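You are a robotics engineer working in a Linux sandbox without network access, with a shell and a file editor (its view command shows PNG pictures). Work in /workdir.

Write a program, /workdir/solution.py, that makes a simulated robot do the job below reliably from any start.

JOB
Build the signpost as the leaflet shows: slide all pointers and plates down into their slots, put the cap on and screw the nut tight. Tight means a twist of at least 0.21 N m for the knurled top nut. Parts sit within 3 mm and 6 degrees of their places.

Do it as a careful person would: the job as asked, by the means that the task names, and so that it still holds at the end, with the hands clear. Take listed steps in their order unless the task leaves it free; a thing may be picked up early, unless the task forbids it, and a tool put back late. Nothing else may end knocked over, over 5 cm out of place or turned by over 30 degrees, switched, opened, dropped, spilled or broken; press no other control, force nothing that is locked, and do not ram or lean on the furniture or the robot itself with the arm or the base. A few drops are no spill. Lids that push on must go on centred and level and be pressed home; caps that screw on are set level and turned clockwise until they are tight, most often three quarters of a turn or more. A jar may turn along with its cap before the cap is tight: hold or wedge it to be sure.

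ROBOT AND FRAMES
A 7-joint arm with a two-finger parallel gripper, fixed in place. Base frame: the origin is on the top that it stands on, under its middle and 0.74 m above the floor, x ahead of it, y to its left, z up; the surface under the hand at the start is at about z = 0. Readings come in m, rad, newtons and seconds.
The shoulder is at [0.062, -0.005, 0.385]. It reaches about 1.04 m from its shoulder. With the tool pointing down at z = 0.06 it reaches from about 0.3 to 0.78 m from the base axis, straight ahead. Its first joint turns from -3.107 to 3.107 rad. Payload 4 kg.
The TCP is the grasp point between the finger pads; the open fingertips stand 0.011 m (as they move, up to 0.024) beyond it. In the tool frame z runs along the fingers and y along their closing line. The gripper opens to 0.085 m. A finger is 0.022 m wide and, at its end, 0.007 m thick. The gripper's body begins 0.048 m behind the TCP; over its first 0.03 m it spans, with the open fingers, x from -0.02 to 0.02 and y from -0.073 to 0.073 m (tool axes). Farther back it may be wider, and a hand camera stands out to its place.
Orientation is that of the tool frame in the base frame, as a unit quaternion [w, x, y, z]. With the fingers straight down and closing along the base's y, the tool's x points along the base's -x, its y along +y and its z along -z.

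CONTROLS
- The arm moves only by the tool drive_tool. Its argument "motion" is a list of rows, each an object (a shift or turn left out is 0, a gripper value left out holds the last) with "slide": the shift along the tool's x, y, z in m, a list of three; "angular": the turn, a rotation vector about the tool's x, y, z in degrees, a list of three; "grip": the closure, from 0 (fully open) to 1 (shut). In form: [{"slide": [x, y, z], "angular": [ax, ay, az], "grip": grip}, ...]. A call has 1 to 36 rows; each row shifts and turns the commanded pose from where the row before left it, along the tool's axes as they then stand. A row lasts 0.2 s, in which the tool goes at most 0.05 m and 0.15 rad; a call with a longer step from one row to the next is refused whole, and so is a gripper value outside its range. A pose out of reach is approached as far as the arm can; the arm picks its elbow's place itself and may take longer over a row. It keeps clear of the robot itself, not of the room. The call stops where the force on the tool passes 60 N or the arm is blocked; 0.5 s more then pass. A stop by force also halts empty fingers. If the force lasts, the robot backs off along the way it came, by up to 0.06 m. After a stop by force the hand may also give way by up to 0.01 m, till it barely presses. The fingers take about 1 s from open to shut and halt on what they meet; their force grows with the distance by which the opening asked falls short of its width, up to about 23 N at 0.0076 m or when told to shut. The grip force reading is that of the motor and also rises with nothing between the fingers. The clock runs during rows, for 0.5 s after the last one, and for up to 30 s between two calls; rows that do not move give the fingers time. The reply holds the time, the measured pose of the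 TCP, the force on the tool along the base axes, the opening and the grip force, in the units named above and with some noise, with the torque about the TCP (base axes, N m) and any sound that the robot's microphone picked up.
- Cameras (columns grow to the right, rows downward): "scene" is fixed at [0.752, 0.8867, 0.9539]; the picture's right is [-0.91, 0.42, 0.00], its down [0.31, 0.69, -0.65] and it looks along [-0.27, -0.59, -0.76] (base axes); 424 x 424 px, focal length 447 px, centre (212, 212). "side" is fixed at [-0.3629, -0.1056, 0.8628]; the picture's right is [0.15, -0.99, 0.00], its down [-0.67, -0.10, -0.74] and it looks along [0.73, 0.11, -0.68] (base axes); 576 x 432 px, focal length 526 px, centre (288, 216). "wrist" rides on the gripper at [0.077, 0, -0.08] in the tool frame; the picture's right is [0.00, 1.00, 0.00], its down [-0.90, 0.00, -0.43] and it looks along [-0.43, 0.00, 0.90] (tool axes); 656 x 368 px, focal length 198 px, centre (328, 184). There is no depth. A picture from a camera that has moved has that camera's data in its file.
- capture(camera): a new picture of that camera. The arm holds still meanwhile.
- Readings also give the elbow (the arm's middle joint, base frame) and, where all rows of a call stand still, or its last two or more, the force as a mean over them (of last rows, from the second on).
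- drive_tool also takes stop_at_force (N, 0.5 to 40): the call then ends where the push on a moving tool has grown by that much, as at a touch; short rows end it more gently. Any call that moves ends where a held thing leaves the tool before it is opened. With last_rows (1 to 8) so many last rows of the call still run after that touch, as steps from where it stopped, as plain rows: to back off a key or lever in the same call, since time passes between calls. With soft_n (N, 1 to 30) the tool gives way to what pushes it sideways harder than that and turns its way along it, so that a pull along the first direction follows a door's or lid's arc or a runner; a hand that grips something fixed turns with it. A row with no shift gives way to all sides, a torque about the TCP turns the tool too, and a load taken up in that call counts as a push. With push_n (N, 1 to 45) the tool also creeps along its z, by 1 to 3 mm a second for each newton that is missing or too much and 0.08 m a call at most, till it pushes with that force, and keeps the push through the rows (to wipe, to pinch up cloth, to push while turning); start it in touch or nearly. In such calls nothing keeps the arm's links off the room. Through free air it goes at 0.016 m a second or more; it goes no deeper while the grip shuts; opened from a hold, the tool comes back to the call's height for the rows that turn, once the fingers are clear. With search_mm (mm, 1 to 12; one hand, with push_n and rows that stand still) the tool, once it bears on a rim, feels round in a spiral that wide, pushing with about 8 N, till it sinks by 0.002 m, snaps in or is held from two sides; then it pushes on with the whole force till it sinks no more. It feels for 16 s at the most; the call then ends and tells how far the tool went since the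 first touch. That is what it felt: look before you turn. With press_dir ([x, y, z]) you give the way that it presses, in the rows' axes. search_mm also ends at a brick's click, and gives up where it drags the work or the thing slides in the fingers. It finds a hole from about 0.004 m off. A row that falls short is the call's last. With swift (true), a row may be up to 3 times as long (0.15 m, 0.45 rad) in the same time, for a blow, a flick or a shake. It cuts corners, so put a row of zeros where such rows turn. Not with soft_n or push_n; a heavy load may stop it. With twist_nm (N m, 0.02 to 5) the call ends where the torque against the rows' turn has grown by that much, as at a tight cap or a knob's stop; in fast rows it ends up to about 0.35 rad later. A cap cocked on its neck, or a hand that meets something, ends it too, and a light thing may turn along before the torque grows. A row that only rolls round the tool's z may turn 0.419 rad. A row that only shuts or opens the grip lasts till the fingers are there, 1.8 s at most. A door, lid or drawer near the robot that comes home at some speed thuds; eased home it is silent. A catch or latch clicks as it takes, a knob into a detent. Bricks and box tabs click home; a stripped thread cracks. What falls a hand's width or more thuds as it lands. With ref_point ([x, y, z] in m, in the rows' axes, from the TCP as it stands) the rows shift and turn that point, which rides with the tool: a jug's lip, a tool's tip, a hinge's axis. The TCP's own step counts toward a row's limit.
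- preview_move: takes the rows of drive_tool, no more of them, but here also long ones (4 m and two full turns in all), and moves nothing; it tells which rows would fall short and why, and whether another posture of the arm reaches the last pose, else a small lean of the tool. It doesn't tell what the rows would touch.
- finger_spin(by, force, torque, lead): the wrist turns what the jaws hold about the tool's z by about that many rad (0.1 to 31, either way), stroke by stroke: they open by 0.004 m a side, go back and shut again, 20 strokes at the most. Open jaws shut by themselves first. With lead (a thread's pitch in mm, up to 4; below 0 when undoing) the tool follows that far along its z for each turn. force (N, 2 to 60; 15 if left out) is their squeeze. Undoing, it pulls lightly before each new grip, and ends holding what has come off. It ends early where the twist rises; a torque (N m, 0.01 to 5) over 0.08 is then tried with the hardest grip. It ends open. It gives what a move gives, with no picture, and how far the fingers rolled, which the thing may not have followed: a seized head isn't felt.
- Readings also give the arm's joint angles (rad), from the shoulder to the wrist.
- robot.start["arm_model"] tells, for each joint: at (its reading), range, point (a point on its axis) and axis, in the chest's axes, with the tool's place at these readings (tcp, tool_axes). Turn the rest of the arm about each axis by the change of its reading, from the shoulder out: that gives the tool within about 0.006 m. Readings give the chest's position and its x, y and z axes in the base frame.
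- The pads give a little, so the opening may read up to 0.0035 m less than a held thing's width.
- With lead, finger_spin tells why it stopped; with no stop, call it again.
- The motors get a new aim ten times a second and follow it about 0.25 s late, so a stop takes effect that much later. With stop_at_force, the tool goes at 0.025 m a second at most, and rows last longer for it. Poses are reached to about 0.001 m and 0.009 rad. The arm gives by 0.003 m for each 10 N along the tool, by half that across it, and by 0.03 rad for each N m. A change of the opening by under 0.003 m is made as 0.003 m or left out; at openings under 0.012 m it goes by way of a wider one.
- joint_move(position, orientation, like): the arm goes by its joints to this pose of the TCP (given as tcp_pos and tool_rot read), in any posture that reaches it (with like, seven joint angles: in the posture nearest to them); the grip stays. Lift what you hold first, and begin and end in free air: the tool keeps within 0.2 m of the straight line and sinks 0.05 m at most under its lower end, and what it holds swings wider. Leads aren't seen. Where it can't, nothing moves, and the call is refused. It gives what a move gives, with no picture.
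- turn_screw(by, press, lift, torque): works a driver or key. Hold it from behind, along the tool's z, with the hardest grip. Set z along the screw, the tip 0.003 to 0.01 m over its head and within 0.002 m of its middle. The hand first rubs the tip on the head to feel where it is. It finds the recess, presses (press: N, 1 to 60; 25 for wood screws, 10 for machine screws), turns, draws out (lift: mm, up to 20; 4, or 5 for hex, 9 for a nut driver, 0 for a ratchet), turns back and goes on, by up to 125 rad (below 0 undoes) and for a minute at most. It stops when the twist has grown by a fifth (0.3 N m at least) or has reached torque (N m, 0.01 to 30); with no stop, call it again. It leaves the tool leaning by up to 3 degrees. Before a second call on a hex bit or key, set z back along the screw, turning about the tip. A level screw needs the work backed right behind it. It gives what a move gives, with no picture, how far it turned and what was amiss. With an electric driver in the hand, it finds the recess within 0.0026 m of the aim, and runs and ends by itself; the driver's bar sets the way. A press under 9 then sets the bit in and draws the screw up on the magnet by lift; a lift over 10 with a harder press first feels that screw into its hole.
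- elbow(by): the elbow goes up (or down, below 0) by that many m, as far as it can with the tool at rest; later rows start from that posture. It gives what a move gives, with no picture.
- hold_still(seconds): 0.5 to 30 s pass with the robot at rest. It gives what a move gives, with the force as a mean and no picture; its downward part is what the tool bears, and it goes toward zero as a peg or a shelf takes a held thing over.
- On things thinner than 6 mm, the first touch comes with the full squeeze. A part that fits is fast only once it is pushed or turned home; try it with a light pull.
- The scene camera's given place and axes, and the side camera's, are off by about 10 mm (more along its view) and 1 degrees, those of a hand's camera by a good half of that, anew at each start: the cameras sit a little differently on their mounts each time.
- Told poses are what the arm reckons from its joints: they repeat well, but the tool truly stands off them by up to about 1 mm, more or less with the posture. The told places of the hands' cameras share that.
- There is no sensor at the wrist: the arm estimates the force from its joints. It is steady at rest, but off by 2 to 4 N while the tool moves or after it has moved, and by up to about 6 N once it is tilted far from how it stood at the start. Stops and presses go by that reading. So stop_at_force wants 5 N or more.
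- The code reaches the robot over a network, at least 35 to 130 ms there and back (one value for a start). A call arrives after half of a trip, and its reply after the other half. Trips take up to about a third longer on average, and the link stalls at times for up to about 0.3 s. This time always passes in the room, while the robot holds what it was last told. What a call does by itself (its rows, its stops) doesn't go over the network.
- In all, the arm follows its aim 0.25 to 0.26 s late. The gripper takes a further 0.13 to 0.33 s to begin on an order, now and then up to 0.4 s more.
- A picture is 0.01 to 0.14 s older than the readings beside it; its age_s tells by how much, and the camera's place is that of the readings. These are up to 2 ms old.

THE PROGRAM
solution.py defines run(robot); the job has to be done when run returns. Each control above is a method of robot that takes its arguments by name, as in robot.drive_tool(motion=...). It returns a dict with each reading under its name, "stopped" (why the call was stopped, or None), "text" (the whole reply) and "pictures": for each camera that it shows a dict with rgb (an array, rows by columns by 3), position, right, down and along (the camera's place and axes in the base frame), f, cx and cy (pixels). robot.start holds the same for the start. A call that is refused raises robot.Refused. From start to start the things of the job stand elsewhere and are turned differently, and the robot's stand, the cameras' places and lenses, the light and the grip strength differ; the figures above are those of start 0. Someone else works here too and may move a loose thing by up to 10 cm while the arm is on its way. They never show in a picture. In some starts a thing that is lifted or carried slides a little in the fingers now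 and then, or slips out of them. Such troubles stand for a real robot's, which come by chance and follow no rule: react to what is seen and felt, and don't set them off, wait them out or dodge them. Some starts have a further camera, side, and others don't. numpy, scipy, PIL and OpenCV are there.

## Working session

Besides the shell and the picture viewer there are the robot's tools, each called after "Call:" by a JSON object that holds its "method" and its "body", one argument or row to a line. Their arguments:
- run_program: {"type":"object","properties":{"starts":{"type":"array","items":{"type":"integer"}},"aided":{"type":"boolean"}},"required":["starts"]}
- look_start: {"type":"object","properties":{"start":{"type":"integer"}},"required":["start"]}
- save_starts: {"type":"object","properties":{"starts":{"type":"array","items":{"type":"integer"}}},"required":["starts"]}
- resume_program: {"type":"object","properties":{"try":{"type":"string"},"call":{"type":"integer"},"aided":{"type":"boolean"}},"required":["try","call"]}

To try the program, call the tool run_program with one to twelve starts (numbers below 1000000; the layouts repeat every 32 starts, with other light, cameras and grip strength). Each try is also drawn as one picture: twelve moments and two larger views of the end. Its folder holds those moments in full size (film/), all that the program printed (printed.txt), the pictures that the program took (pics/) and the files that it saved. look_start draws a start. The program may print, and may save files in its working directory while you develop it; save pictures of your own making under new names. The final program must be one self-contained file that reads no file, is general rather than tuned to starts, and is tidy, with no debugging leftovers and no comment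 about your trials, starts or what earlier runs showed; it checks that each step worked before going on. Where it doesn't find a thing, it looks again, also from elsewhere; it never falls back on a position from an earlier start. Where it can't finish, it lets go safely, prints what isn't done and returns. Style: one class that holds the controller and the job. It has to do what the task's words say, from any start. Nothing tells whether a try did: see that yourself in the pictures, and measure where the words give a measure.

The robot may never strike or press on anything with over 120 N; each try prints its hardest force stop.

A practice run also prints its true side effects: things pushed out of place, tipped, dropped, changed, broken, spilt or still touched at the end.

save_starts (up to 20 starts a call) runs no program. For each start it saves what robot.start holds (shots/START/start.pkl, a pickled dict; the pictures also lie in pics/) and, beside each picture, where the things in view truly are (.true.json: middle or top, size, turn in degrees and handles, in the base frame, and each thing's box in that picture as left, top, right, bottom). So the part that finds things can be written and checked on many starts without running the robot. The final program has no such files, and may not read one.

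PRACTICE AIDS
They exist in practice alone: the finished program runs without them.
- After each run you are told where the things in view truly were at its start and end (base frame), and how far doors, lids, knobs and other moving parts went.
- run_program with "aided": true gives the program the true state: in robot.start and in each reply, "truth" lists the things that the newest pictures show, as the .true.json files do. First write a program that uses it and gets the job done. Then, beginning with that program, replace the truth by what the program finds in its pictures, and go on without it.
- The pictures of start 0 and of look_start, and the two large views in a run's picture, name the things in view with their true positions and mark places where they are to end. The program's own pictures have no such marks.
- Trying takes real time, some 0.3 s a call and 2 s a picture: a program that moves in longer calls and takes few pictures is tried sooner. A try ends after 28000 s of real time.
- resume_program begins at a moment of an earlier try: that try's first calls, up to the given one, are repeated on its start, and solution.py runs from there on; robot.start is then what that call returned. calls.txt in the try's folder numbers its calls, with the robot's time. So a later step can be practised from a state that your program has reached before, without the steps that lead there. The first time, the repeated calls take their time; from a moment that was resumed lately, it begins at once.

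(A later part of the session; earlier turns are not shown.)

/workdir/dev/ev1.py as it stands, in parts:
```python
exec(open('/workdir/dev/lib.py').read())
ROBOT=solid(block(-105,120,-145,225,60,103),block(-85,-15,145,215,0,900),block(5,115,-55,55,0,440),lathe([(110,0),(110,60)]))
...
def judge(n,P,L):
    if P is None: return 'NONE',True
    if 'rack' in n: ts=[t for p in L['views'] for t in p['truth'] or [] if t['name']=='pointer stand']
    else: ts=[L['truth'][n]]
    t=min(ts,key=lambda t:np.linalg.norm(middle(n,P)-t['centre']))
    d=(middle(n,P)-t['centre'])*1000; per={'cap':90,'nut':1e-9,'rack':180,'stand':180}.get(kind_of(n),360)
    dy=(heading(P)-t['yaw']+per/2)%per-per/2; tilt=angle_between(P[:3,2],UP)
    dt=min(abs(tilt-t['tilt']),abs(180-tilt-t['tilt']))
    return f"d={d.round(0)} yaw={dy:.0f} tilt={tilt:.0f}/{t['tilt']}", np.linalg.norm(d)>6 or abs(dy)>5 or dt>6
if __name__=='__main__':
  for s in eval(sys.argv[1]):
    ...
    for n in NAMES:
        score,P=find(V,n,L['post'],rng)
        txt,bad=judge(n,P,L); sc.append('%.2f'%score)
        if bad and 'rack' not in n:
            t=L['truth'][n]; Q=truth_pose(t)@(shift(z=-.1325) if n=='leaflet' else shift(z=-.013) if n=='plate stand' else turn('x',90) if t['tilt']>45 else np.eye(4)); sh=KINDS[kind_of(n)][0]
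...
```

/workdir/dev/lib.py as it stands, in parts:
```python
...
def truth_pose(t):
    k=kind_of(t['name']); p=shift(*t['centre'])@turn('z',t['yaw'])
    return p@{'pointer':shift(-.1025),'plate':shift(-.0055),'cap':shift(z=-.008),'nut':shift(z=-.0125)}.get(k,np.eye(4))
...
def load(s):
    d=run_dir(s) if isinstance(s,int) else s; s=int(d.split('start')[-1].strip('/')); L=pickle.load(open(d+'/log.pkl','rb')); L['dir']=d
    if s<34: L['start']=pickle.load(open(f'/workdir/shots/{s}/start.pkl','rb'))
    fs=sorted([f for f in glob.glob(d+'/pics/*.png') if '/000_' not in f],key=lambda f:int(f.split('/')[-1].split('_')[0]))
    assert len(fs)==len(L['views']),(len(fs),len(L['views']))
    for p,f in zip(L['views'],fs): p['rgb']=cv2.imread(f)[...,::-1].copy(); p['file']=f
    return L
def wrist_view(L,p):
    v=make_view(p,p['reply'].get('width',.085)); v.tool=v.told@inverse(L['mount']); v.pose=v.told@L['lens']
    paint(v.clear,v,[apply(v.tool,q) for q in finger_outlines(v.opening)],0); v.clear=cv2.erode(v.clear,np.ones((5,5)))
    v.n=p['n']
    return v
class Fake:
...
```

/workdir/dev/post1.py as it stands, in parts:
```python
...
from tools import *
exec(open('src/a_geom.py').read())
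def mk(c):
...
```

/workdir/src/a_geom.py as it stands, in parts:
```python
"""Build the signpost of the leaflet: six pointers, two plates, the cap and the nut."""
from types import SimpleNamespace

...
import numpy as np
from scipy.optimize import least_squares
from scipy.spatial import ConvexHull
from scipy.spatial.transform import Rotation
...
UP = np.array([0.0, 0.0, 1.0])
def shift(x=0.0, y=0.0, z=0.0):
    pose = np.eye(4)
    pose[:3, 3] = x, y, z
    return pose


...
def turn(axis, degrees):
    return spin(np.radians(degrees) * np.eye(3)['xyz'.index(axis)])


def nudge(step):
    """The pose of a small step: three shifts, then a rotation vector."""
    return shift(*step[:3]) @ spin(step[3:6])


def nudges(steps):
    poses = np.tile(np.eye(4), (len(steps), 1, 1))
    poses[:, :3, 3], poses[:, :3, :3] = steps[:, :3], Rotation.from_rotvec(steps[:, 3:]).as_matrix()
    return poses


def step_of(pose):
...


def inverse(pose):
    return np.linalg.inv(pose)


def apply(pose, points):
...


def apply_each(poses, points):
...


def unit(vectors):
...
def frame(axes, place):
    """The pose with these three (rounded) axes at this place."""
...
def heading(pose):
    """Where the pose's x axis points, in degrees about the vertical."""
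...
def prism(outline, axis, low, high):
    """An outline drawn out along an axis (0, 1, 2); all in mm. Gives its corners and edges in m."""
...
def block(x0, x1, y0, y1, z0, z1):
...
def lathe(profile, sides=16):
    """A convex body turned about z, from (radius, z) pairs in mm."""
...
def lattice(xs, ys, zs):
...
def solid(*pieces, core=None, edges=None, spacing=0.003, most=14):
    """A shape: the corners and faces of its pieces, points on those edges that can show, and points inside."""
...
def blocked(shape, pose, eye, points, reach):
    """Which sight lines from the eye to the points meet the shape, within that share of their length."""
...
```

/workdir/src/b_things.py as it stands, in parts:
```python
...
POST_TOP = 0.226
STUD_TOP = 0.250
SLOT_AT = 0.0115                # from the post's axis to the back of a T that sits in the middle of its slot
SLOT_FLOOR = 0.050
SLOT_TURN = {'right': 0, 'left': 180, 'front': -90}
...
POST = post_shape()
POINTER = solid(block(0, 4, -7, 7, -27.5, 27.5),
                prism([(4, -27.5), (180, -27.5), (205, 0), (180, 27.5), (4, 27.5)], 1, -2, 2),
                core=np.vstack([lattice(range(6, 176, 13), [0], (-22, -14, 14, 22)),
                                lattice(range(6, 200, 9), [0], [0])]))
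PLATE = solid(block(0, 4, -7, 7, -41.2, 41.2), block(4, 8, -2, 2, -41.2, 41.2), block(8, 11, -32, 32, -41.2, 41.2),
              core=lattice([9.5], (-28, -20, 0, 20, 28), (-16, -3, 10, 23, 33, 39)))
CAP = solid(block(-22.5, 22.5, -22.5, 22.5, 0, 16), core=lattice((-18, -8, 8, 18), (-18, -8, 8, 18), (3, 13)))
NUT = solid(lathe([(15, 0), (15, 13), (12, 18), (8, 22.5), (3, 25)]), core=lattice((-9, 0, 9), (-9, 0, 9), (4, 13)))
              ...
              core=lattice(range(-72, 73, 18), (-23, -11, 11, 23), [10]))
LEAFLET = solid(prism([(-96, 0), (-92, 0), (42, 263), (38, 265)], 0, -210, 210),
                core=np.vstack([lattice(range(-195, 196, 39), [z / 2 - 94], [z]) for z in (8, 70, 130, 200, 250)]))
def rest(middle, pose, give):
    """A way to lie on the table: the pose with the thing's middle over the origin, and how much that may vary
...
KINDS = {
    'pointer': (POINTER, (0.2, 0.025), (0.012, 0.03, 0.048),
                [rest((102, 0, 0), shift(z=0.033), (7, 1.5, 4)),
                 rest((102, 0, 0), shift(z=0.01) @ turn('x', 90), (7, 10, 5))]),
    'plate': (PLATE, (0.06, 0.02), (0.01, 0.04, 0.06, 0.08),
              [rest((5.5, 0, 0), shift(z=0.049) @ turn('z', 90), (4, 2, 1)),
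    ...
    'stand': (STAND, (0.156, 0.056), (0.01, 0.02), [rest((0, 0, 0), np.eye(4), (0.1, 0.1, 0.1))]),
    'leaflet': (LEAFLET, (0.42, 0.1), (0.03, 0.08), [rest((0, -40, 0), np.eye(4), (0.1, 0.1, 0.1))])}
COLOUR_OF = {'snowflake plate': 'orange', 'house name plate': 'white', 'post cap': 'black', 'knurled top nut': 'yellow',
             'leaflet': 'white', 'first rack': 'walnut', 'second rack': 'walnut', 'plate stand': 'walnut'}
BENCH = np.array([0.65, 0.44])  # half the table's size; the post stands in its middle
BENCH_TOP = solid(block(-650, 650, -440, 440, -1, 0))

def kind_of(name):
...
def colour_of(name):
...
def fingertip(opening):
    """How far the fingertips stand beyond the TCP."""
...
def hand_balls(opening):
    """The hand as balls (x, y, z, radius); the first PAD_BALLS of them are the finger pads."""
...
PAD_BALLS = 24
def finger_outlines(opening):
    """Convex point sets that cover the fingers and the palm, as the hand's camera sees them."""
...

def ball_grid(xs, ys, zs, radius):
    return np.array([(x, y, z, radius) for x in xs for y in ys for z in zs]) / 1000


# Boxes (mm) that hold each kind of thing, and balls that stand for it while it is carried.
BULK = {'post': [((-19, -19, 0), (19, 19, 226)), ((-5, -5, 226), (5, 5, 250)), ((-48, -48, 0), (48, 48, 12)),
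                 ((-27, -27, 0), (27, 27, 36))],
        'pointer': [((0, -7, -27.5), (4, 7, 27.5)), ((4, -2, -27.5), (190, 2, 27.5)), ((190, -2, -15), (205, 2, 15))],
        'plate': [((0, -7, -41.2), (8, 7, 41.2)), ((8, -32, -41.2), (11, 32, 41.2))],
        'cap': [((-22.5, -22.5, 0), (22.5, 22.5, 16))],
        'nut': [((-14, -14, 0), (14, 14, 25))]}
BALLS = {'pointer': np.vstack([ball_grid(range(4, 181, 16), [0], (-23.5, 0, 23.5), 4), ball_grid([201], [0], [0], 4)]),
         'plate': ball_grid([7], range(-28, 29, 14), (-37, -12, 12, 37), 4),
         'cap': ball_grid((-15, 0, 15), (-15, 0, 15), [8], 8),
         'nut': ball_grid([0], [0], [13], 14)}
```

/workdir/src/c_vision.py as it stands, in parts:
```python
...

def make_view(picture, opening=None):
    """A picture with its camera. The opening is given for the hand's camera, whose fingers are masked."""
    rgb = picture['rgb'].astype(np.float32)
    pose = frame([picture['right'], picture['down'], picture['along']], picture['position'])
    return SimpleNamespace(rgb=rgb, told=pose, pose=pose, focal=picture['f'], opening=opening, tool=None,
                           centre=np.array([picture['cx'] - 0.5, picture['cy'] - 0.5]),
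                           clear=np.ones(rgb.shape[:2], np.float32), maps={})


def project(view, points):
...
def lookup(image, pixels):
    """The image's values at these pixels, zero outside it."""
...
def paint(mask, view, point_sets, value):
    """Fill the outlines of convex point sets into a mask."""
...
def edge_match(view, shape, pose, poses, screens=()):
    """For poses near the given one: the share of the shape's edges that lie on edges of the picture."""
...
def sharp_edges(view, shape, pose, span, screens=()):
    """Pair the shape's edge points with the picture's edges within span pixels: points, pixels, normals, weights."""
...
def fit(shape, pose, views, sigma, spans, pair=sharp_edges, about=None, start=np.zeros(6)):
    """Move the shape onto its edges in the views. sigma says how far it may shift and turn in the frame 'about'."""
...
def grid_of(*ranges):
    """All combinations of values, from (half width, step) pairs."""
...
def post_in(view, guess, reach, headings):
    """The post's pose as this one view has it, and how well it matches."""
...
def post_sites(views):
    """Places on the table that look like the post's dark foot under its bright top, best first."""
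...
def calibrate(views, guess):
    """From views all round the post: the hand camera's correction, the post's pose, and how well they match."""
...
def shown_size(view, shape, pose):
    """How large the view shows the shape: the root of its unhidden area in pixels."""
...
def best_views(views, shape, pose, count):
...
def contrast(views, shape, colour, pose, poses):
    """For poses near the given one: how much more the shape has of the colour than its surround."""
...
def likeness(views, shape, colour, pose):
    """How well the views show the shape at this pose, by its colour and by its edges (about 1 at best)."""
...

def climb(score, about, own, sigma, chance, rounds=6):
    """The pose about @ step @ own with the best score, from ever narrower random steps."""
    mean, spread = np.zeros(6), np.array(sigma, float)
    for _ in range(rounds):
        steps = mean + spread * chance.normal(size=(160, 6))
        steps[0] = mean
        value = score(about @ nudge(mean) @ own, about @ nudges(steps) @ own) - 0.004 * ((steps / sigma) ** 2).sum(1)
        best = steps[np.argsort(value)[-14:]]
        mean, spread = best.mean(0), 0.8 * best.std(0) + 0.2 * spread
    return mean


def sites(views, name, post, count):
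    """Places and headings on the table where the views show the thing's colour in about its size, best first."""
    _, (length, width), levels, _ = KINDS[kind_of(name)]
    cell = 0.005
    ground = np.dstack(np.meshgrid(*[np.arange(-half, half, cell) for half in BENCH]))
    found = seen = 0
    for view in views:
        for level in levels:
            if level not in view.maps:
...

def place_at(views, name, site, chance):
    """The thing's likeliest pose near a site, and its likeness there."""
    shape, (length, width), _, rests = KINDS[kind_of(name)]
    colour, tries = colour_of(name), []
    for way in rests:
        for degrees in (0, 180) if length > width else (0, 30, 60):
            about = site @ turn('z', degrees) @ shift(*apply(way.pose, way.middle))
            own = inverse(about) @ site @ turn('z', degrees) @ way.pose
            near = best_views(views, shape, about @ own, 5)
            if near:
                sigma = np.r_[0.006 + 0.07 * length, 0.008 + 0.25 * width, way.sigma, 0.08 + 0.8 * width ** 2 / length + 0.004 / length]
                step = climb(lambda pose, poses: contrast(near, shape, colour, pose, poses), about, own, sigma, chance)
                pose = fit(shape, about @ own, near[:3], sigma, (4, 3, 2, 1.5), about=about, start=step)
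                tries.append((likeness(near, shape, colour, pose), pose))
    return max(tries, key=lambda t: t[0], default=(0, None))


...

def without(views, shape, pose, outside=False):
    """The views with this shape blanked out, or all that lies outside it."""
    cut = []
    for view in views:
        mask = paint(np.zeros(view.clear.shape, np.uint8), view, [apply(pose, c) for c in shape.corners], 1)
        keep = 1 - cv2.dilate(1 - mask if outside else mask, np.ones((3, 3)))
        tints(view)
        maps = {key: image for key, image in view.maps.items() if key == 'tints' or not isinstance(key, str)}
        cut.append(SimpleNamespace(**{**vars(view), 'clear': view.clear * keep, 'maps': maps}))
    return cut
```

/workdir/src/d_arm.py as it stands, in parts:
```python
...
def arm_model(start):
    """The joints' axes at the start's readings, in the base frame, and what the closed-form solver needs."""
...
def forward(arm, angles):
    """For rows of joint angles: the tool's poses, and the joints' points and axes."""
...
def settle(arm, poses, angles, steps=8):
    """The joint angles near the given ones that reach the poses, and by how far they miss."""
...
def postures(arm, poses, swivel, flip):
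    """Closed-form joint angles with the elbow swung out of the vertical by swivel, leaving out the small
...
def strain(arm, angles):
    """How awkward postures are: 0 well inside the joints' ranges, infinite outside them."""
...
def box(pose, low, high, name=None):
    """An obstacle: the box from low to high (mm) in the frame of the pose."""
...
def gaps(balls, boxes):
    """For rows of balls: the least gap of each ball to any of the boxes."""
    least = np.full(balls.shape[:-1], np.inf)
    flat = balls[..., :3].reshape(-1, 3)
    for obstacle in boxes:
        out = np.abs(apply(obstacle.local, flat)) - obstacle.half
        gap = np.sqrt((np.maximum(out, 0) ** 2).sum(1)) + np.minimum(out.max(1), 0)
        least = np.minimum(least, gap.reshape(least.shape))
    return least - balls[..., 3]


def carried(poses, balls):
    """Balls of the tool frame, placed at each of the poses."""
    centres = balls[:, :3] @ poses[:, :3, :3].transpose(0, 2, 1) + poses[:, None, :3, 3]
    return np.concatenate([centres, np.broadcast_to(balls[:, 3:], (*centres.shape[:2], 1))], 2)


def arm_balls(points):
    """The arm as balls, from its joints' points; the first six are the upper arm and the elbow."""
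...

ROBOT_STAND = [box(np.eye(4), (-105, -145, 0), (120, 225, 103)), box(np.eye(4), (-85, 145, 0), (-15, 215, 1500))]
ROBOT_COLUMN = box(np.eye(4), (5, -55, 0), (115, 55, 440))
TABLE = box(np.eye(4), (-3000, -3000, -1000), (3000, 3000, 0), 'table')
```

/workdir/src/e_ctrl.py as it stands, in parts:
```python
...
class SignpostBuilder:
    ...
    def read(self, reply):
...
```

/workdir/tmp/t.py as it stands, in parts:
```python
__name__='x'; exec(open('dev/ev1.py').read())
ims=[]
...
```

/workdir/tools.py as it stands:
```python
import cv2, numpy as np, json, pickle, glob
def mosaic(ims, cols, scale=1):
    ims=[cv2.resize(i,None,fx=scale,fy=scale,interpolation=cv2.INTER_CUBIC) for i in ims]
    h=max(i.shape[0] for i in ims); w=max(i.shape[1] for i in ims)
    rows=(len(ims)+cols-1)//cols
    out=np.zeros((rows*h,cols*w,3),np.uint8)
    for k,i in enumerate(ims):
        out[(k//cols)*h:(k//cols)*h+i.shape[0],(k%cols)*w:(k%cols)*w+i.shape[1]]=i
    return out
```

```bash
cd /workdir; python - <<'E'
s=open('src/c_vision.py').read()
a=s.index("def climb("); z=s.index("def sites(")
s=s[:a]+'''def climb(score, about, own, sigma, chance):
    """The step for which the pose about @ step @ own scores best, from ever narrower random steps."""
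    mean, spread = np.zeros(6), np.array(sigma, float)
    for _ in range(8):
        steps = mean + spread * chance.normal(size=(150, 6))
        steps[0] = mean
        value = score(about @ nudge(mean) @ own, about @ nudges(steps) @ own) - 0.004 * ((steps / sigma) ** 2).sum(1)
        best = steps[np.argsort(value)[-15:]]
        mean, spread = best.mean(0), 0.7 * np.sqrt(((best - mean) ** 2).mean(0)) + 0.15 * spread
    return mean


'''+s[z:]
a=s.index("def place_at("); z=s.index("def without(")
s=s[:a]+'''def polish(views, name, pose):
    """The thing's pose on the edges near this pose, and its likeness there."""
    shape, _, _, rests = KINDS[kind_of(name)]
    near = best_views(views, shape, pose, 5)
    if not near:
        return 0, pose
    way = max(rests, key=lambda way: abs(way.pose[2, :3] @ pose[2, :3]))
    sigma = np.r_[0.008, 0.008, way.sigma[0], [way.sigma[1:].max()] * 2, 0.1]
    pose = fit(shape, pose, near[:3], sigma, (4, 3, 2, 1.5), about=shift(*apply(pose, way.middle)))
    return likeness(near, shape, colour_of(name), pose), pose


def place_at(views, name, site, chance):
    """The thing's likeliest pose near a site, and its likeness there."""
    shape, (length, width), _, rests = KINDS[kind_of(name)]
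    colour, tries = colour_of(name), []
    for way in rests:
        for degrees in (0, 180) if length > width else (0, 45):
            about = site @ turn('z', degrees) @ shift(*apply(way.pose, way.middle))
            own = inverse(about) @ site @ turn('z', degrees) @ way.pose
            near = best_views(views, shape, about @ own, 5)
            if near:
                sigma = np.r_[0.006 + 0.08 * length, 0.008 + 0.3 * width, way.sigma, 0.08 + 0.003 / length + 0.1 * width / length]
                step = climb(lambda pose, poses: contrast(near, shape, colour, pose, poses), about, own, sigma, chance)
                score, pose = polish(near, name, about @ nudge(step) @ own)
                tries.append((score - 0.03 * (way is not rests[0]), pose, way))
    if not tries:
        return 0, None
    score, pose, way = max(tries, key=lambda t: t[0])
    if kind_of(name) == 'pointer':              # its two ends look much alike
        middle = shift(*way.middle)
        ends = [pose @ middle @ turn('y', end) @ shift(x) @ inverse(middle) @ turn('x', end)
                for end in (0, 180) for x in (-0.024, -0.012, 0, 0.012, 0.024)]
        return max((polish(views, name, end) for end in ends), key=lambda t: t[0])
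    return score, pose


def find(views, name, post, chance, hints=()):
    """The thing's likeliest pose on the table, and its likeness there. The hints are further sites to try."""
    return max((place_at(views, name, site, chance) for site in [*hints, *sites(views, name, post, 3)]),
               key=lambda t: t[0], default=(0, None))


'''+s[z:]
open('src/c_vision.py','w').write(s)
s=open('src/b_things.py').read()
s=s.replace("LEAFLET = solid(prism([(-96, 0), (-92, 0), (42, 263), (38, 265)], 0, -210, 210),","LEAFLET = solid(prism([(-96, 0), (96, 0), (40, 265)], 0, -210, 210),")
s=s.replace("'leaflet': (LEAFLET, (0.42, 0.1), (0.03, 0.08), [rest((0, -40, 0)","'leaflet': (LEAFLET, (0.42, 0.17), (0.06, 0.12), [rest((0, 0, 0)")
open('src/b_things.py','w').write(s)
s=open('dev/ev1.py').read()
s=s.replace("score,P=find(V,n,L['post'],rng)","""hints=[found['snowflake plate']@shift(.0055,d*{'house name plate':.09,'plate stand':.045}[n],0)@turn('z',90) for d in(1,-1)] if n in('house name plate','plate stand') else []
        for h in hints: h[2,3]=0
        score,P=find(V,n,L['post'],rng,hints); found[n]=P""").replace("out=[];","out=[]; found={};").replace("if bad and 'rack' not in n:","if bad and 'rack' not in n and 0:").replace("np.linalg.norm(d)>6 or abs(dy)>5 or dt>6","np.linalg.norm(d)>LIM or abs(dy)>5 or dt>6").replace("NAMES=","LIM=10\nNAMES=")
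open('dev/ev1.py','w').write(s)
E
cat > dev/ev2.py <<'E'
__name__='x'; exec(open('/workdir/dev/ev1.py').read()); LIM=4
for s in eval(sys.argv[1]):
    L=load(s)
    if L['post'] is None: continue
    V=[wrist_view(L,p) for p in L['views'][-5:]]; rng=np.random.default_rng(0); out=[]; sc=[]; t0=time.time()
    V=without(without(without(V,ROBOT,np.eye(4)),POST,L['post']),BENCH_TOP,L['post'],True)
    for n in ('brown pointer','yellow pointer','knurled top nut','post cap','snowflake plate'):
        t=L['truth'][n]; c=np.array(t['centre'])
        v=min(V,key=lambda v:np.linalg.norm(project(v,c)-[328,123.5]))
        site=shift(*(c[:2]+rng.normal(size=2)*.008))@turn('z',t['yaw']+rng.normal()*3+90*('plate' in n))
        score,P=place_at([v],n,site,rng); txt,bad=judge(n,P,L); sc.append('%.2f'%score)
        if bad: out.append(f'{n} {score:.2f} {txt}')
    print(s,'%.0fs'%(time.time()-t0),' '.join(sc),*['\n     '+o for o in out],flush=True)
E
export OMP_NUM_THREADS=1 OPENBLAS_NUM_THREADS=1; python dev/ev2.py "range(16)" > tmp/a.txt & python dev/ev2.py "range(16,32)" > tmp/b.txt; wait; cat tmp/a.txt tmp/b.txt
```

```text
0 1s 0.53 0.81 0.83 0.81 0.52 
     snowflake plate 0.52 d=[-3. -4. -1.] yaw=1 tilt=2/0
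1 1s 0.38 0.76 0.86 0.88 0.71 
     brown pointer 0.38 d=[-6. 10. -6.] yaw=9 tilt=1/0
2 1s 0.68 0.73 0.80 0.89 0.46 
     snowflake plate 0.46 d=[ 3. -2. -3.] yaw=4 tilt=3/0
3 1s 0.30 0.52 0.83 0.90 0.72 
     yellow pointer 0.52 d=[ 4.  2. -3.] yaw=1 tilt=87/102
4 1s 0.55 0.80 0.80 0.89 0.51 
     brown pointer 0.55 d=[ -2.  -8. -11.] yaw=-0 tilt=8/0 
     yellow pointer 0.80 d=[-6.  5.  3.] yaw=2 tilt=3/0 
     snowflake plate 0.51 d=[-2.  3. -2.] yaw=-0 tilt=1/0
5 1s 0.70 0.81 0.81 0.88 0.72
6 1s 0.30 0.67 0.84 0.86 0.40 
     brown pointer 0.30 d=[ 11. -40.  19.] yaw=-0 tilt=4/104 
     snowflake plate 0.40 d=[-4. -7. -4.] yaw=180 tilt=1/0
7 1s 0.67 0.81 0.79 0.89 0.58 
     brown pointer 0.67 d=[-0. -2. -3.] yaw=-0 tilt=1/0
8 1s 0.53 0.80 0.81 0.87 0.67 
     brown pointer 0.53 d=[ 1. -3. -4.] yaw=-1 tilt=0/0
9 1s 0.55 0.77 0.82 0.88 0.67 
     yellow pointer 0.77 d=[-5. -1. -9.] yaw=0 tilt=7/0
10 1s 0.71 0.80 0.75 0.89 0.58
11 1s 0.71 0.82 0.79 0.83 0.74 
     brown pointer 0.71 d=[-3.  4. -2.] yaw=1 tilt=2/0
12 1s 0.65 0.76 0.77 0.85 0.55 
     snowflake plate 0.55 d=[ 1. -8. -4.] yaw=0 tilt=0/0
14 1s 0.36 0.66 0.78 0.86 0.73 
     brown pointer 0.36 d=[-1.  4. -4.] yaw=-2 tilt=1/7
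15 1s 0.73 0.78 0.82 0.86 0.70 
     yellow pointer 0.78 d=[2. 2. 3.] yaw=1 tilt=3/0 
     snowflake plate 0.70 d=[-2. -3. -2.] yaw=0 tilt=2/0
16 1s 0.39 0.60 0.82 0.86 0.73 
     brown pointer 0.39 d=[11. -3. -4.] yaw=6 tilt=2/0 
     yellow pointer 0.60 d=[-8. -6. -9.] yaw=179 tilt=7/0 
     snowflake plate 0.73 d=[-1. -2. -5.] yaw=-2 tilt=1/0
17 1s 0.76 0.78 0.72 0.89 0.74
18 1s 0.31 0.84 0.82 0.91 0.70 
     brown pointer 0.31 d=[ 10. -52. -24.] yaw=180 tilt=105/0 
     snowflake plate 0.70 d=[-2. -7. -3.] yaw=179 tilt=1/0
19 1s 0.52 0.80 0.78 0.87 0.72 
     snowflake plate 0.72 d=[-3. -2. -3.] yaw=1 tilt=1/0
20 1s 0.61 0.80 0.88 0.87 0.71 
     yellow pointer 0.80 d=[ 2. -1. -5.] yaw=-0 tilt=89/90
21 1s 0.55 0.84 0.72 0.82 0.78 
     brown pointer 0.55 d=[ 2. -1. -5.] yaw=2 tilt=1/0 
     snowflake plate 0.78 d=[-7.  4. -3.] yaw=-177 tilt=1/0
22 1s 0.65 0.81 0.84 0.86 0.70
23 1s 0.53 0.80 0.82 0.87 0.72 
     brown pointer 0.53 d=[-5. -6. -9.] yaw=0 tilt=1/0
24 1s 0.54 0.77 0.84 0.86 0.64 
     brown pointer 0.54 d=[ 1. -4.  3.] yaw=-0 tilt=1/0
25 1s 0.35 0.59 0.78 0.83 0.75 
     brown pointer 0.35 d=[ 4. -2. -8.] yaw=0 tilt=2/0 
     yellow pointer 0.59 d=[-3. -3.  3.] yaw=-0 tilt=91/91
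26 1s 0.34 0.61 0.82 0.88 0.74 
     brown pointer 0.34 d=[-7. 17. -9.] yaw=10 tilt=1/0 
     yellow pointer 0.61 d=[27.  1. -8.] yaw=179 tilt=6/0
27 1s 0.37 0.74 0.77 0.82 0.76 
     brown pointer 0.37 d=[ 1. -1. 10.] yaw=0 tilt=3/4 
     snowflake plate 0.76 d=[ 0.  7. -1.] yaw=-177 tilt=1/0
28 1s 0.51 0.52 0.83 0.81 0.58 
     brown pointer 0.51 d=[-2.  3.  2.] yaw=-0 tilt=2/0 
     yellow pointer 0.52 d=[ 9. 24. -2.] yaw=-180 tilt=2/0 
     snowflake plate 0.58 d=[ 2.  3. -3.] yaw=2 tilt=1/0
29 1s 0.53 0.63 0.79 0.86 0.74 
     brown pointer 0.53 d=[ -5.  -4. -12.] yaw=0 tilt=4/0
30 1s 0.71 0.82 0.81 0.83 0.73 
     brown pointer 0.71 d=[-1. -3. -4.] yaw=-0 tilt=1/0
31 1s 0.57 0.79 0.80 0.82 0.74 
     brown pointer 0.57 d=[4. 2. 5.] yaw=1 tilt=3/0 
     yellow pointer 0.79 d=[3. 2. 2.] yaw=1 tilt=2/0
```

```bash
cd /workdir; cat >> src/c_vision.py <<'E'


def reads_upright(views, name, pose):
    """How much better a pointer's words match the right way up than upside down, at this pose."""
    words = np.zeros((60, 520), np.uint8)
    cv2.putText(words, WORDS[name], (10, 40), cv2.FONT_HERSHEY_SIMPLEX, 1.2, 255, 4, cv2.LINE_AA)
    left, _, width, _ = cv2.boundingRect(words)
    total = 0
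    for view in best_views(views, POINTER, pose, 3):
        side = np.sign(apply(inverse(pose), view.pose[:3, 3])[1])
        x, z = np.meshgrid(np.arange(15, 185, 0.5)[::-int(side)], np.arange(18, -18, -0.5))
        pixels = project(view, apply(pose, np.dstack([x, np.full(x.shape, 2 * side), z]) / 1000))
        face = lookup(view.rgb, pixels)[..., 1]
        ink = np.abs(face - np.median(face, axis=0).reshape(17, 20).mean(1).repeat(20) * 0 - np.median(face))
        ink = ink * lookup(view.clear, pixels)
        fits = []
        for way in (1, -1):
            fits.append(max(cv2.matchTemplate(ink[::way, ::way].copy(), cv2.GaussianBlur(cv2.resize(
                words[:, left:left + width].astype(np.float32), (length, height), interpolation=cv2.INTER_AREA),
                (0, 0), 2), cv2.TM_CCOEFF_NORMED).max() for length in range(200, 331, 8) for height in (44, 52, 60)))
        total += max(fits) * (fits[0] - fits[1])
    return total
E
cat >> src/b_things.py <<'E'
WORDS = {'green pointer': 'Village  30 min', 'brown pointer': 'Old Mill  20 min', 'red pointer': 'North Ridge  2 h',
         'pink pointer': 'Winter Trail  1 h', 'blue pointer': 'High Pass  3 h', 'yellow pointer': 'Lake Valley  45 min'}
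E
cat > tmp/t.py <<'E'
__name__='x'; exec(open('dev/ev1.py').read())
import collections
print(cv2.__version__)
D=[]
for s in range(32):
    L=load(s)
    if L['post'] is None: continue
    V=[wrist_view(L,p) for p in L['views'][2:] if p['cam']=='wrist']
    for n in WORDS:
        t=L['truth'][n]
        if t['tilt']>1: continue
        P=truth_pose(t); v=best_views(V,POINTER,P,1)[0]; sz=shown_size(v,POINTER,P)
        px=project(v,apply(P,POINTER.core))
        hgt=np.linalg.norm(np.diff(project(v,apply(P,[[.1,0,-.0275],[.1,0,.0275]])),axis=0))
        if lookup(v.clear,px).min()<.9 or hgt<22: continue
        side = np.sign(apply(inverse(P), v.pose[:3, 3])[1])
        x, z = np.meshgrid(np.arange(15, 185, 0.5)[::-int(side)], np.arange(18, -18, -0.5))
        face=lookup(v.rgb,project(v,apply(P,np.dstack([x,np.full(x.shape,2*side),z])/1000)))
        D.append((n,s,hgt,face,reads_upright([v],n,P)))
pickle.dump(D,open('tmp/faces.pkl','wb'))
ims=[]
for n in WORDS:
    d=sorted([x for x in D if x[0]==n],key=lambda x:-x[2]); print(n,np.round([x[4] for x in d],3))
    ims+=[x[3][...,::-1].astype(np.uint8) for x in (d*3)[:3]]
cv2.imwrite('tmp/m.png',mosaic(ims,3,1.3))
E
python tmp/t.py
```

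```text
4.12.0
green pointer [ 0.172  0.149  0.178  0.068  0.007  0.126  0.152  0.175 -0.066 -0.005  0.158  0.089]
brown pointer [0.128 0.109 0.119 0.041 0.091 0.064]
red pointer [0.095 0.13  0.132 0.109 0.181 0.136 0.114 0.138 0.02  0.083 0.133 0.083]
pink pointer [ 0.142  0.1    0.208  0.111  0.096  0.102  0.122  0.063 -0.006]
blue pointer [0.18  0.001 0.111 0.203 0.209 0.06  0.108 0.104]
yellow pointer [0.083 0.109 0.096 0.06  0.027 0.077 0.013]
```

View /workdir/tmp/m.png

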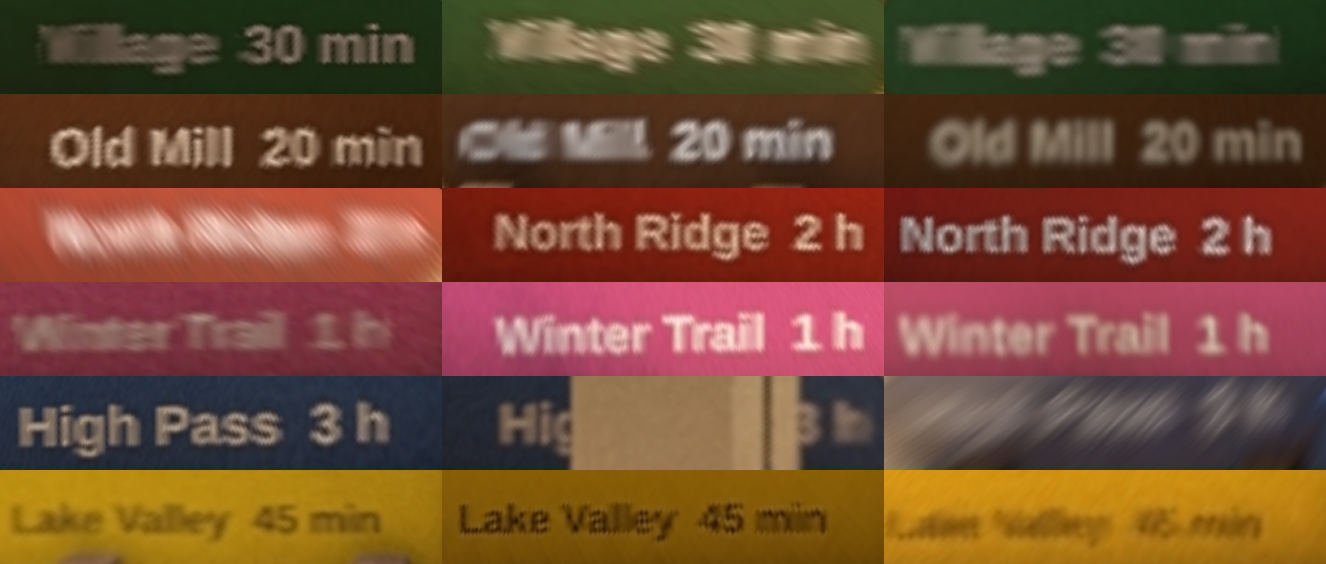

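```bash
cd /workdir; python - <<'E'
s=open('src/b_things.py').read()
a=s.index("def ball_grid(")
words=s[s.index("WORDS = {"):]
s=s[:a]+'''def ball_grid(xs, ys, zs, radius):
    return np.insert(lattice(xs, ys, zs), 3, radius / 1000, axis=1)


# Boxes (mm) that hold each kind of thing, and balls that stand for it while it is carried.
BULK = {'post': [((-19, -19, 0), (19, 19, 226)), ((-4, -4, 226), (4, 4, 250)), ((-48, -48, 0), (48, 48, 12)),
                 ((-27, -27, 0), (27, 27, 36))],
        'pointer': [((0, -7, -27.5), (4, 7, 27.5)), ((4, -2, -27.5), (190, 2, 27.5)), ((190, -2, -15), (205, 2, 15))],
        'plate': [((0, -7, -41.2), (8, 7, 41.2)), ((8, -32, -41.2), (11, 32, 41.2))],
        'cap': [((-22.5, -22.5, 0), (22.5, 22.5, 16))],
        'nut': [((-14, -14, 0), (14, 14, 25))],
        'rack': [((-95, -72, 0), (95, 72, 12))] + [((x - 9, y - 10, 12), (x + 9, y + 10, 28))
                                                   for x in (-55, 55) for y in (-54, 0, 54)],
        'stand': [((-78, -28, 0), (78, 28, 10)), ((-78, -15, 10), (78, 15, 26))],
        'leaflet': [((-220, z / 2 - 106, z), (220, 100, z + 68)) for z in (0, 68, 136, 204)]}
BALLS = {'pointer': np.vstack([ball_grid(range(4, 181, 16), [0], (-23.5, 0, 23.5), 4), ball_grid([201], [0], [0], 4)]),
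         'plate': ball_grid([7], range(-28, 29, 14), (-37, -12, 12, 37), 4),
         'cap': ball_grid((-15, 0, 15), (-15, 0, 15), [8], 8),
         'nut': ball_grid([0], [0], [13], 13)}


# ---------------------------------------------------------------- the leaflet's steps

'''+words+'''
STEPS = {'green pointer': ('right', 0), 'brown pointer': ('left', 0), 'red pointer': ('right', 1),
         'pink pointer': ('left', 1), 'blue pointer': ('right', 2), 'yellow pointer': ('left', 2),
         'snowflake plate': ('front', 0), 'house name plate': ('front', 1), 'post cap': None, 'knurled top nut': None}
UNDERSIDE = {'pointer': -0.0275, 'plate': -0.0412, 'cap': 0, 'nut': 0}
CAP_SEAT = 0.216
NUT_SEAT = 0.232


def seat_of(name):
    """Where a part belongs, in the post's frame."""
    kind = kind_of(name)
    if STEPS[name] is None:
        return shift(z=CAP_SEAT if kind == 'cap' else NUT_SEAT)
    side, level = STEPS[name]
    return turn('z', SLOT_TURN[side]) @ shift(SLOT_AT, 0, SLOT_FLOOR - (2 * level + 1) * UNDERSIDE[kind])


def rise_of(name):
    """How far above its seat a part first meets the post."""
    top = {'cap': STUD_TOP - 0.010, 'nut': STUD_TOP}.get(kind_of(name), POST_TOP)
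    return top - seat_of(name)[2, 3] - UNDERSIDE[kind_of(name)]


# ---------------------------------------------------------------- ways to hold the parts

def holds_of(kind):
    """Per hold: the tool's pose in the part's frame, the width held, the opening beforehand, a cost, how far the
    hand may stay higher for the table's sake, how the shutting fingers tip the part, and whether it suits the post."""
    rows = []

    def add(pose, width, gape, cost, spare=0.0, tip=0, fits=False):
        tipped = shift(z=UNDERSIDE[kind]) @ turn('x', tip) @ shift(z=-UNDERSIDE[kind])
        for flip in (0, 180):
            rows.append((pose @ turn('z', flip), width / 1000, gape / 1000, cost, spare / 1000, tipped,
                         fits and (flip == 0 or kind in ('cap', 'nut'))))

    def at(x, z, lean):
        return shift(x / 1000, 0, z / 1000) @ turn('y', 180 + lean)

    def low_corner(width, lean):
        return 1000 * fingertip(width / 1000) * np.cos(np.radians(lean)) + 11 * abs(np.sin(np.radians(lean)))

    if kind == 'pointer':
        for x, lean in product((32, 42, 55, 72, 90, 125, 160), range(-70, 71, 10)):
            for z in (19, 25):
                add(at(x, z, lean), 4, 26, abs(lean) / 200 + (z - 19) / 15 + max(0, x - 100) / 200, fits=x <= 90)
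            for tip in (-36, -26, -14, 14, 26, 36) if x in (32, 90, 160) else ():
                add(at(x, 25, lean), 4, min(20 + 1.8 * abs(tip), 85), 3 + abs(tip) / 10 + abs(lean) / 100, tip=tip)
        for side, x, lean, under in product((90, -90), range(55, 156, 20), range(-45, 46, 15), (4, 8)):
            add(turn('x', side) @ at(x, low_corner(55, lean) - under, lean), 55, 70,
                1 + abs(x - 95) / 60 + abs(lean) / 45 - under / 15, spare=under - 1.5)
    elif kind == 'plate':
        for lean, x, z in product(range(-90, 91, 10), (9.5, 15), (26, 33)):
            add(at(x, z, lean), 64, 76, abs(lean) / 200 + (x - 9.5) / 20 + (z - 26) / 20, fits=-30 < lean < 80)
        for lean, z in product((40, 50, 60, 75, 90), (0, 20)):
            add(at(1.5 + low_corner(64, 90 - lean), z, lean), 64, 76, 1, spare=3, fits=lean < 70 and z > 0)
            add(at(7 - low_corner(14, 90 - lean), z, -lean), 14, 36, 1, spare=1)
    elif kind == 'cap':
        for side, lean in product((0, 90), range(-60, 61, 15)):
            add(turn('z', side) @ at(0.12 * lean, low_corner(45, lean) + 3, lean), 45, 62, abs(lean) / 45, fits=True)
    else:
        for side, lean in product(range(0, 180, 15), range(-60, 61, 15)):
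            add(turn('z', side) @ at(0.2 * lean, low_corner(30, lean) + 1.5, lean), 30, 48, abs(lean) / 45, fits=lean == 0)
    return SimpleNamespace(**dict(zip(('grip', 'width', 'gape', 'cost', 'spare', 'tipped', 'fits'), map(np.array, zip(*rows)))))


HOLDS = {kind: holds_of(kind) for kind in UNDERSIDE}

# How a part can be set down on its own: upright, and a pointer also on its T.
STANCES = {kind: [shift(-0.1 * (kind == 'pointer'), 0, -below)] for kind, below in UNDERSIDE.items()}
STANCES['pointer'].append(turn('y', -90))
'''
s=s.replace('''CAP = solid(''','''FINE = {'pointer': solid(*POINTER_PIECES, core=np.vstack([POINTER.core, lattice([2], (-5, 5), range(-24, 25, 6))]),
                         spacing=0.001, most=30),
        'plate': solid(*PLATE_PIECES, core=PLATE.core, spacing=0.001, most=20)}
CAP = solid(''',1)
s=s.replace('''POINTER = solid(block(0, 4, -7, 7, -27.5, 27.5),
                prism([(4, -27.5), (180, -27.5), (205, 0), (180, 27.5), (4, 27.5)], 1, -2, 2),
                core=np.vstack([lattice(range(6, 176, 13), [0], (-22, -14, 14, 22)),
                                lattice(range(6, 200, 9), [0], [0])]))
PLATE = solid(block(0, 4, -7, 7, -41.2, 41.2), block(4, 8, -2, 2, -41.2, 41.2), block(8, 11, -32, 32, -41.2, 41.2),
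              core=''','''POINTER_PIECES = (block(0, 4, -7, 7, -27.5, 27.5),
                  prism([(4, -27.5), (180, -27.5), (205, 0), (180, 27.5), (4, 27.5)], 1, -2, 2))
POINTER = solid(*POINTER_PIECES, core=np.vstack([lattice(range(6, 176, 13), [0], (-22, -14, 14, 22)),
                                                 lattice(range(6, 200, 9), [0], [0])]))
PLATE_PIECES = block(0, 4, -7, 7, -41.2, 41.2), block(4, 8, -2, 2, -41.2, 41.2), block(8, 11, -32, 32, -41.2, 41.2)
PLATE = solid(*PLATE_PIECES, core=''')
s=s.replace('''BENCH_TOP = ''','''ROBOT = solid(block(-105, 120, -145, 225, 60, 103), block(-85, -15, 145, 215, 0, 900), block(5, 115, -55, 55, 0, 440),
              lathe([(110, 0), (110, 60)]))
BENCH_TOP = ''')
open('src/b_things.py','w').write(s)
s=open('src/a_geom.py').read()
s=s.replace("from types import SimpleNamespace","from itertools import product\nfrom types import SimpleNamespace").replace("from scipy.optimize import least_squares\n","")
open('src/a_geom.py','w').write(s)
s=open('src/c_vision.py').read()
a=s.index("def reads_upright(")
s=s[:a]+'''def reads_upright(views, name, pose):
    """How much better a pointer's words match the right way up than upside down, at this pose."""
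    words = np.zeros((60, 520), np.uint8)
    cv2.putText(words, WORDS[name], (10, 40), cv2.FONT_HERSHEY_SIMPLEX, 1.2, 255, 4, cv2.LINE_AA)
    left, _, width, _ = cv2.boundingRect(words)
    patterns = [cv2.GaussianBlur(cv2.resize(words[:, left:left + width].astype(np.float32), size,
                                            interpolation=cv2.INTER_AREA), (0, 0), 2)
                for size in product((276, 284, 292), (46, 53, 60))]
    total = 0
    for view in best_views(views, POINTER, pose, 3):
        side = 1 if apply(inverse(pose), view.pose[:3, 3])[1] > 0 else -1
        x, z = np.meshgrid(np.arange(25, 188, 0.5)[::-side], np.arange(18, -18, -0.5))
        pixels = project(view, apply(pose, np.dstack([x, np.full(x.shape, 2 * side), z]) / 1000))
        face = lookup(view.rgb, pixels)[..., 1]
        ink = np.abs(face - np.median(face)) * lookup(view.clear, pixels)
        up, down = (max(cv2.matchTemplate(ink[::way, ::way].copy(), pattern, cv2.TM_CCOEFF_NORMED).max()
                        for pattern in patterns) for way in (1, -1))
        total += max(up, down) ** 2 * (up - down)
    return total
'''
open('src/c_vision.py','w').write(s)
s=open('src/d_arm.py').read()
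s=s.replace("centres = balls[:, :3] @ poses[:, :3, :3].transpose(0, 2, 1) + poses[:, None, :3, 3]","centres = apply_each(poses, balls[:, :3])")
s=s.replace('''    least = np.full(balls.shape[:-1], np.inf)
    flat = balls[..., :3].reshape(-1, 3)
    for obstacle in boxes:
        out = np.abs(apply(obstacle.local, flat)) - obstacle.half
        gap = np.sqrt((np.maximum(out, 0) ** 2).sum(1)) + np.minimum(out.max(1), 0)
        least = np.minimum(least, gap.reshape(least.shape))
    return least - balls[..., 3]
''','''    def distance(points, obstacle):
        out = np.abs(apply(obstacle.local, points)) - obstacle.half
        return np.sqrt((np.maximum(out, 0) ** 2).sum(-1)) + np.minimum(out.max(-1), 0)
    middle = balls[..., :3].mean(1)
    size = (np.linalg.norm(balls[..., :3] - middle[:, None], axis=2) + balls[..., 3]).max(1)
    least = np.full(len(balls), FAR)
    for obstacle in boxes:
        near = distance(middle, obstacle) - size < least
        if near.any():
            least[near] = np.minimum(least[near], (distance(balls[near, :, :3], obstacle) - balls[near, :, 3]).min(1))
    return least
''').replace('"""For rows of balls: the least gap of each ball to any of the boxes."""','"""For rows of balls: each row\'s least gap to any of the boxes, up to FAR."""')
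s=s.replace("ROBOT_STAND = [","FAR = 0.08\nROBOT_STAND = [")
open('src/d_arm.py','w').write(s)
E
cat > src/e_ctrl.py <<'E'


# ---------------------------------------------------------------- the controller and the job

Setback = RuntimeError          # a step did not work: the job looks again and takes another go at it


class SignpostBuilder:
    """The controller and the job."""

    def __init__(self, robot):
        self.robot = robot
        self.arm = arm_model(robot.start)
        self.chance = np.random.default_rng(0)
        self.read(robot.start)
        self.aim = self.tool                    # the commanded pose
        self.mount = None                       # the hand camera's told place in the tool frame
        self.lens = np.eye(4)                   # from that told place to its true one
        self.post = None
        self.room = [TABLE]                     # what never moves, as boxes
        self.things = {}                        # where the other things were last seen
        self.done = []
        self.held = None                        # the part in the hand, its pose in the tool frame and its hold
        self.in_hand = None
        self.hold = None

    # ------------------------------------------------------------ moving

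    def read(self, reply):
        w, x, y, z = reply['tool_rot']
        self.tool = frame(Rotation.from_quat([x, y, z, w]).as_matrix().T, reply['tcp_pos'])
        self.angles = np.array(reply['joint angles'])
        self.opening = reply['width']
        self.reply = reply
        return reply

    def drive(self, poses, step=0.02, **options):
        """Go straight from pose to pose. Tells why the arm stopped short, or None."""
        rows, at = [], self.aim
        for goal in poses:
            change = step_of(inverse(at) @ goal)
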